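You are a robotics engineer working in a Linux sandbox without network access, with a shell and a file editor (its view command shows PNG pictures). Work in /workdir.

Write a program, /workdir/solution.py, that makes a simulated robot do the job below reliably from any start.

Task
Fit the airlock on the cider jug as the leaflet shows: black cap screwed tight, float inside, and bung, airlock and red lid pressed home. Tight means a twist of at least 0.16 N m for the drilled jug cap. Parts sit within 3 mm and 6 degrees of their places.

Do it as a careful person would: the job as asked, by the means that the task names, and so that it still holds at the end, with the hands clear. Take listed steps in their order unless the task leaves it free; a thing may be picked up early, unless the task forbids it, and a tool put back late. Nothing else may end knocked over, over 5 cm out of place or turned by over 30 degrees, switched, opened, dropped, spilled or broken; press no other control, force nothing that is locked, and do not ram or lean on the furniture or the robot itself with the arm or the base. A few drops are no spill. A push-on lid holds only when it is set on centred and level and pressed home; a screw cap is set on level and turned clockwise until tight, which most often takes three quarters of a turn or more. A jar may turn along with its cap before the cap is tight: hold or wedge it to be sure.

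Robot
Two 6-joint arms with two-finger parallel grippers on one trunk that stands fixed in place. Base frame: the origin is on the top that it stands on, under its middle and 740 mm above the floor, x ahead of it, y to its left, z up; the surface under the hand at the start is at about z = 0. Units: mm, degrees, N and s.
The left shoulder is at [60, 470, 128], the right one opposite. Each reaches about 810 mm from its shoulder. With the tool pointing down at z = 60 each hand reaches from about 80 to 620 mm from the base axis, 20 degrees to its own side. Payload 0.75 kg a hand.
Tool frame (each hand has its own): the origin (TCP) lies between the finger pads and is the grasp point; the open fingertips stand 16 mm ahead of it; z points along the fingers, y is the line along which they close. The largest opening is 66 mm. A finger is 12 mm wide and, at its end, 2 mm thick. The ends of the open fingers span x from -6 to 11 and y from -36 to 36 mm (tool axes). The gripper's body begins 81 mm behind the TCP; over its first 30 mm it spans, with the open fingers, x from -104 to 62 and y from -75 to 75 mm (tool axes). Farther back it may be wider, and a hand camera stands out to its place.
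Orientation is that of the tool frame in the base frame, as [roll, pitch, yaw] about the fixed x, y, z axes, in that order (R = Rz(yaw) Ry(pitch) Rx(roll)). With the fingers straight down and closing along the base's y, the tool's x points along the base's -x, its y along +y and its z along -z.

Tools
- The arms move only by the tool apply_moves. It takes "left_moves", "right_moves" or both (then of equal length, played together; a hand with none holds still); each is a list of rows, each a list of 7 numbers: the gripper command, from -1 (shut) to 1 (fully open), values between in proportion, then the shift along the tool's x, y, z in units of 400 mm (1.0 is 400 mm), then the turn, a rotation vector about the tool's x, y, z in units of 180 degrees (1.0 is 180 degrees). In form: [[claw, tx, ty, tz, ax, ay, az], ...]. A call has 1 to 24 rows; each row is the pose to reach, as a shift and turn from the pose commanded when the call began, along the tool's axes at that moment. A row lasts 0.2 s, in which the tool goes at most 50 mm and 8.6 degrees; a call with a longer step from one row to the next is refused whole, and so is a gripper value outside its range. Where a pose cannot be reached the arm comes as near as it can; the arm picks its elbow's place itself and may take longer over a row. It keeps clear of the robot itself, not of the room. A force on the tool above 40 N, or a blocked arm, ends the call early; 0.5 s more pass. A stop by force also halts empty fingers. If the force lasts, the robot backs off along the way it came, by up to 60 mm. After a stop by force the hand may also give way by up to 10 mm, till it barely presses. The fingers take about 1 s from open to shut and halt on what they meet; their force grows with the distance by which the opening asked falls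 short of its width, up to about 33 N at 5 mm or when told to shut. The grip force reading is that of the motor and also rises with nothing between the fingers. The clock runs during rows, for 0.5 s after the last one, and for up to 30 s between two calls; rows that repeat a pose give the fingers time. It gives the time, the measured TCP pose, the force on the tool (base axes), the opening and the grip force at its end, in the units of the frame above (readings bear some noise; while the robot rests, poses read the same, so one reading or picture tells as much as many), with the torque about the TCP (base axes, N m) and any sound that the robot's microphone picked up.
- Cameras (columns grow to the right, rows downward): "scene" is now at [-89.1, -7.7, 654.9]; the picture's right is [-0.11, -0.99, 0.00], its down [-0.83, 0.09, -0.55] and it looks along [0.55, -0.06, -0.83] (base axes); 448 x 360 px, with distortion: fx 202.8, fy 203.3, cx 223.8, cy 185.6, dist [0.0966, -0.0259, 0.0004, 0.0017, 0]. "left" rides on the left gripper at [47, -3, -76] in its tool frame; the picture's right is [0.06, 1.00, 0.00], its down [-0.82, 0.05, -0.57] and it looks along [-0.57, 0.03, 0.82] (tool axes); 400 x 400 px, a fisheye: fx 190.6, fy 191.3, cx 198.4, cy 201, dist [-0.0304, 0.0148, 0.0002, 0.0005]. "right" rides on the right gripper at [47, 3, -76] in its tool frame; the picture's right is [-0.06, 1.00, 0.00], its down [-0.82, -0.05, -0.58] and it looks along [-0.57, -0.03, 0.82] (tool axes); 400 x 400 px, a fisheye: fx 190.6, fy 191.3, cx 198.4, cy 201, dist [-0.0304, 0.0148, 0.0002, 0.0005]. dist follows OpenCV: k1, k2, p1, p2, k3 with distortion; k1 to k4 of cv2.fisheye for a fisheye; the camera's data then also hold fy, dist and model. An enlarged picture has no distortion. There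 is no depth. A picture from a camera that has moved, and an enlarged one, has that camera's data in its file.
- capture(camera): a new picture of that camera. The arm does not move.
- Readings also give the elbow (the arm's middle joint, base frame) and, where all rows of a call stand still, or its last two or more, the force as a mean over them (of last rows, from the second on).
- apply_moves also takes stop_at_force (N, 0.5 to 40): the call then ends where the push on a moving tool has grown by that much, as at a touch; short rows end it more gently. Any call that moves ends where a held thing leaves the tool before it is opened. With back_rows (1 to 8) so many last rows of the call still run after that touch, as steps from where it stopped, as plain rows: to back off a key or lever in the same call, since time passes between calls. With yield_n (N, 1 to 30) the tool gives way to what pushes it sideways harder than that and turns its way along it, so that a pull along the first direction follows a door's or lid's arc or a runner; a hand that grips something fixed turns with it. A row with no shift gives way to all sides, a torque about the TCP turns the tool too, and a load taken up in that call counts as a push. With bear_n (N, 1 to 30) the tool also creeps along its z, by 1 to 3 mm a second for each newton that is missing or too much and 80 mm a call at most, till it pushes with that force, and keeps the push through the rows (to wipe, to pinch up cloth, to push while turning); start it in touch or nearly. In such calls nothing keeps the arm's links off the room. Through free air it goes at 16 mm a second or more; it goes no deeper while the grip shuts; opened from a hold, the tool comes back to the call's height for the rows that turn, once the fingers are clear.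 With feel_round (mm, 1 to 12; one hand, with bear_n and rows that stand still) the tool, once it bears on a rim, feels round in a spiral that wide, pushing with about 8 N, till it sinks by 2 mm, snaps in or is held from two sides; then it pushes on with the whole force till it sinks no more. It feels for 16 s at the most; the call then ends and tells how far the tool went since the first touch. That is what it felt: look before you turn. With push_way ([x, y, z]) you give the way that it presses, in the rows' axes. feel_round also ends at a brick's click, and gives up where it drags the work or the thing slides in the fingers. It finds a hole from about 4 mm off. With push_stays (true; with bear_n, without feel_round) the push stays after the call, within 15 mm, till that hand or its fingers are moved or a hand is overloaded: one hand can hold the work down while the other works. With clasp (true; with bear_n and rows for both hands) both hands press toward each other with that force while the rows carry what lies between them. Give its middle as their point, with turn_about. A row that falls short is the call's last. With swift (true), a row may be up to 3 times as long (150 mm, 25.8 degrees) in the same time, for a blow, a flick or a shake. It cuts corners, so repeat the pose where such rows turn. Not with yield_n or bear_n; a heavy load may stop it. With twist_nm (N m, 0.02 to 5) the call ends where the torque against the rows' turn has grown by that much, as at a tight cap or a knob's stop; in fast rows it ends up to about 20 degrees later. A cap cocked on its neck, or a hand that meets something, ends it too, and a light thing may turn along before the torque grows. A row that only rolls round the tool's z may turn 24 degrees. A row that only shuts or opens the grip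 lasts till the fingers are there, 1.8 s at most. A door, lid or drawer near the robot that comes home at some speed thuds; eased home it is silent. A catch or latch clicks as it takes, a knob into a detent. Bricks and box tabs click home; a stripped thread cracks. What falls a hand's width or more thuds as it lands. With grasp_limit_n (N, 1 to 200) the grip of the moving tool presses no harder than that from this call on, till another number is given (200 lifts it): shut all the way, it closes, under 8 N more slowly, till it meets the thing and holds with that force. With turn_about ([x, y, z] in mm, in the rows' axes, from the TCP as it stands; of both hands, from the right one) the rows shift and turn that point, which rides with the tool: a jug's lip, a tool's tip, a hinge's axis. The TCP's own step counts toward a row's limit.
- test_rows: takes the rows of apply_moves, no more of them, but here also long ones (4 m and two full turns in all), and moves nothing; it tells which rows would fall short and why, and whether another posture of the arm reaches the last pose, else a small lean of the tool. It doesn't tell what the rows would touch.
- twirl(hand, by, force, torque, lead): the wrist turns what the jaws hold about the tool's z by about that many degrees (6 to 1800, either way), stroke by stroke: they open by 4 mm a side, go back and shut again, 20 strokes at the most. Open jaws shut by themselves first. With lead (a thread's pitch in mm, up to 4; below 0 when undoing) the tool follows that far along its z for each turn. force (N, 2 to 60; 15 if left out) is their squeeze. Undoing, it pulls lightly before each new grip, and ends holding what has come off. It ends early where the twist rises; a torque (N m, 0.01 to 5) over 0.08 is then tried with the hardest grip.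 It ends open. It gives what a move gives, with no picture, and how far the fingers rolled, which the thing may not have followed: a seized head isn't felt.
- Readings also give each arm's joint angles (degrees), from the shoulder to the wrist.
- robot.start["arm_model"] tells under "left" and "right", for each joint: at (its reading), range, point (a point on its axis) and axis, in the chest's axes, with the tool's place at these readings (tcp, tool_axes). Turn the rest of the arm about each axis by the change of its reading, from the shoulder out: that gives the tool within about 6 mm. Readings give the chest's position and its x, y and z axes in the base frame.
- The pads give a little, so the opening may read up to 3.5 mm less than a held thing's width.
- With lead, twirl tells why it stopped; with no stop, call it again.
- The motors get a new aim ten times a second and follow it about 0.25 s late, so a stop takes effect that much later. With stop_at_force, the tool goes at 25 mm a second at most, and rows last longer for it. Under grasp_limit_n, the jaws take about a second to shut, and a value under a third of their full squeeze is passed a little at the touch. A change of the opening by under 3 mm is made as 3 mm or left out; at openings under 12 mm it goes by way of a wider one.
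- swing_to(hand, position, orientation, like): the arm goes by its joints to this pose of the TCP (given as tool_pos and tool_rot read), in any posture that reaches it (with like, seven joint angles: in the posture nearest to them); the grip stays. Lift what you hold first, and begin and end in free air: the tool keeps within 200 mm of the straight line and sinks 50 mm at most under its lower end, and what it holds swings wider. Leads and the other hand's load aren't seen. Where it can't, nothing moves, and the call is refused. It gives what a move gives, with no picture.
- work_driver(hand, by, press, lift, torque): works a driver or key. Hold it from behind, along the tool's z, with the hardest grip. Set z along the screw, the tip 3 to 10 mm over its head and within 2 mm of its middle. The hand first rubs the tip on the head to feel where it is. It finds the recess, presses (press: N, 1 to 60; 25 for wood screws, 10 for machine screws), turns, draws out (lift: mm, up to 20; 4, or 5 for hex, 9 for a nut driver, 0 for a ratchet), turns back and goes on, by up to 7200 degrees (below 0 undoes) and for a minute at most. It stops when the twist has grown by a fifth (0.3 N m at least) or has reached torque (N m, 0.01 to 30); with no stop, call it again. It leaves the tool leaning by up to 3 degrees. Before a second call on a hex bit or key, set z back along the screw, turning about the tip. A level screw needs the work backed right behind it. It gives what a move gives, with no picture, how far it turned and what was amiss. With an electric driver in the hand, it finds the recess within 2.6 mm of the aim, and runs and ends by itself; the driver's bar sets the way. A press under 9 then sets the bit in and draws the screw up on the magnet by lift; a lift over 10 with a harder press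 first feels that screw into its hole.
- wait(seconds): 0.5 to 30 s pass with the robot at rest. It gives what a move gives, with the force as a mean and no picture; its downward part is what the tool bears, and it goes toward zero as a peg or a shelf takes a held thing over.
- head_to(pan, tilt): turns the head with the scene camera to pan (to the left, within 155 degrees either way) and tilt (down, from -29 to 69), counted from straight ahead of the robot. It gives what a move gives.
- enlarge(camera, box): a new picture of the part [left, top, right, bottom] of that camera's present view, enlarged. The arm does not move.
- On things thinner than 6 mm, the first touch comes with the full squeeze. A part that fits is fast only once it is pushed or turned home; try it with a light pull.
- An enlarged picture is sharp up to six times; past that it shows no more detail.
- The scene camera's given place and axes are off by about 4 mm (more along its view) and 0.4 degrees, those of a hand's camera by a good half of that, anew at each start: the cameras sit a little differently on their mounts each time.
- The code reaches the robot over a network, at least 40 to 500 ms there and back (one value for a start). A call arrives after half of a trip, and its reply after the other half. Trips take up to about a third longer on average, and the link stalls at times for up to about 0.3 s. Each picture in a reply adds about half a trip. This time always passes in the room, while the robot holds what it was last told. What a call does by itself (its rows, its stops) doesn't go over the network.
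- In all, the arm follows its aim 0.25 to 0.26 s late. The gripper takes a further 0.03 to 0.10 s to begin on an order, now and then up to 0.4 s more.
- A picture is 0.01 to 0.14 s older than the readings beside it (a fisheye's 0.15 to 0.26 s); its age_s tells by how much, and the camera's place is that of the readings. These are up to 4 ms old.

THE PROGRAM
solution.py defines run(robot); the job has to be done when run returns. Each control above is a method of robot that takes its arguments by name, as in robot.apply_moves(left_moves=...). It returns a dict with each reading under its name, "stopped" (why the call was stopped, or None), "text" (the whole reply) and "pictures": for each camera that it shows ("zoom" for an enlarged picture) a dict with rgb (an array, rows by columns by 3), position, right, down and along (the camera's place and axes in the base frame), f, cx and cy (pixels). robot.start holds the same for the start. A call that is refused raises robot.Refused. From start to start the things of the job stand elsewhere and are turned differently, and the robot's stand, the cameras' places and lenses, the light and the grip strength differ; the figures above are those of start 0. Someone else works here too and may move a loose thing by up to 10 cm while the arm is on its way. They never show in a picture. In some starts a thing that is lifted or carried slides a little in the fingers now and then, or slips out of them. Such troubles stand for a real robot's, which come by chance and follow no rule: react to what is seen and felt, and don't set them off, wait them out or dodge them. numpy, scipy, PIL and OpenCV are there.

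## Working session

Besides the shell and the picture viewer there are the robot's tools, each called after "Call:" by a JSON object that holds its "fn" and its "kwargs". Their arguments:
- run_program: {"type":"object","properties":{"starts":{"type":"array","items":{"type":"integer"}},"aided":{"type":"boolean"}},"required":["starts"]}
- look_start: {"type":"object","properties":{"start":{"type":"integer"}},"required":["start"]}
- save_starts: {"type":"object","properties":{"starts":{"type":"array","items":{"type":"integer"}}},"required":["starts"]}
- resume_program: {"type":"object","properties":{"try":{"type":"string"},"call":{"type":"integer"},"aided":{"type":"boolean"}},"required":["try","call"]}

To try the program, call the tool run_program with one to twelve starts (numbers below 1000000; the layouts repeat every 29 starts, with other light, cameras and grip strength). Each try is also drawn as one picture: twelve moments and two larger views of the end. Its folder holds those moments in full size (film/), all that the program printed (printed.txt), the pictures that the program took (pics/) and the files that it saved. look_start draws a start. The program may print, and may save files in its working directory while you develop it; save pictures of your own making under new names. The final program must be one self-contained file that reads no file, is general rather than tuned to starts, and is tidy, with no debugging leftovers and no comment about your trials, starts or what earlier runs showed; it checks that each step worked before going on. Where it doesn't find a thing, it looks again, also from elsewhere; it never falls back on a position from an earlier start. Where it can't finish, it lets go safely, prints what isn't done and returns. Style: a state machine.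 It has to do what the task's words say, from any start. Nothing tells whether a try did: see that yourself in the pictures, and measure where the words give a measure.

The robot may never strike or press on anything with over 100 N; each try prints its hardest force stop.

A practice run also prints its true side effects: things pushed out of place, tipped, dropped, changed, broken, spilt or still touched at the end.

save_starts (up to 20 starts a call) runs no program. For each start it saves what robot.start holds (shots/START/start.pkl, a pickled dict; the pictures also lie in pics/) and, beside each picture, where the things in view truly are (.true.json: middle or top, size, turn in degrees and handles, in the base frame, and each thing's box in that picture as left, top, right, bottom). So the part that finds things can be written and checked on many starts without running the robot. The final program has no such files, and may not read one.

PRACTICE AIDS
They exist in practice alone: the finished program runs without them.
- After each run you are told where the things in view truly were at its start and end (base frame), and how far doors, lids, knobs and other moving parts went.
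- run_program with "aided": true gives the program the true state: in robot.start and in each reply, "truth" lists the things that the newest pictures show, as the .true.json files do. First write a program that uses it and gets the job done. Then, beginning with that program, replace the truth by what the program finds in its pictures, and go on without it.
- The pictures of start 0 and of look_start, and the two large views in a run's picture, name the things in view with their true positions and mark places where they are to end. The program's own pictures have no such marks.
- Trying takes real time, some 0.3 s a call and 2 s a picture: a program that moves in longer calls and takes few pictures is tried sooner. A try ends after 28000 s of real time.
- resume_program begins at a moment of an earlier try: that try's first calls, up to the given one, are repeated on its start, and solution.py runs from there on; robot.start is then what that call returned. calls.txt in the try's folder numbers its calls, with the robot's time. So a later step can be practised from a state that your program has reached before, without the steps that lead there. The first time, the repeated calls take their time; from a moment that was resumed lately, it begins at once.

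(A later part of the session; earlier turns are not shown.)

View /workdir/pics/m.png

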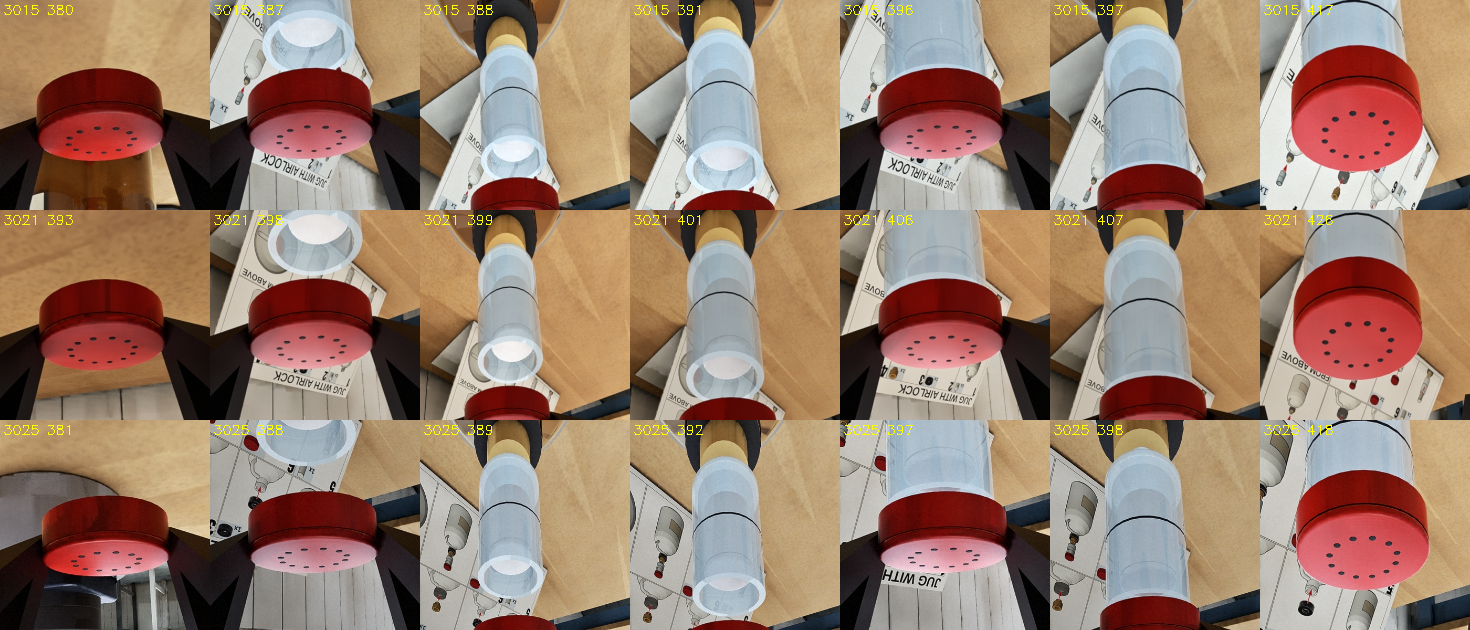

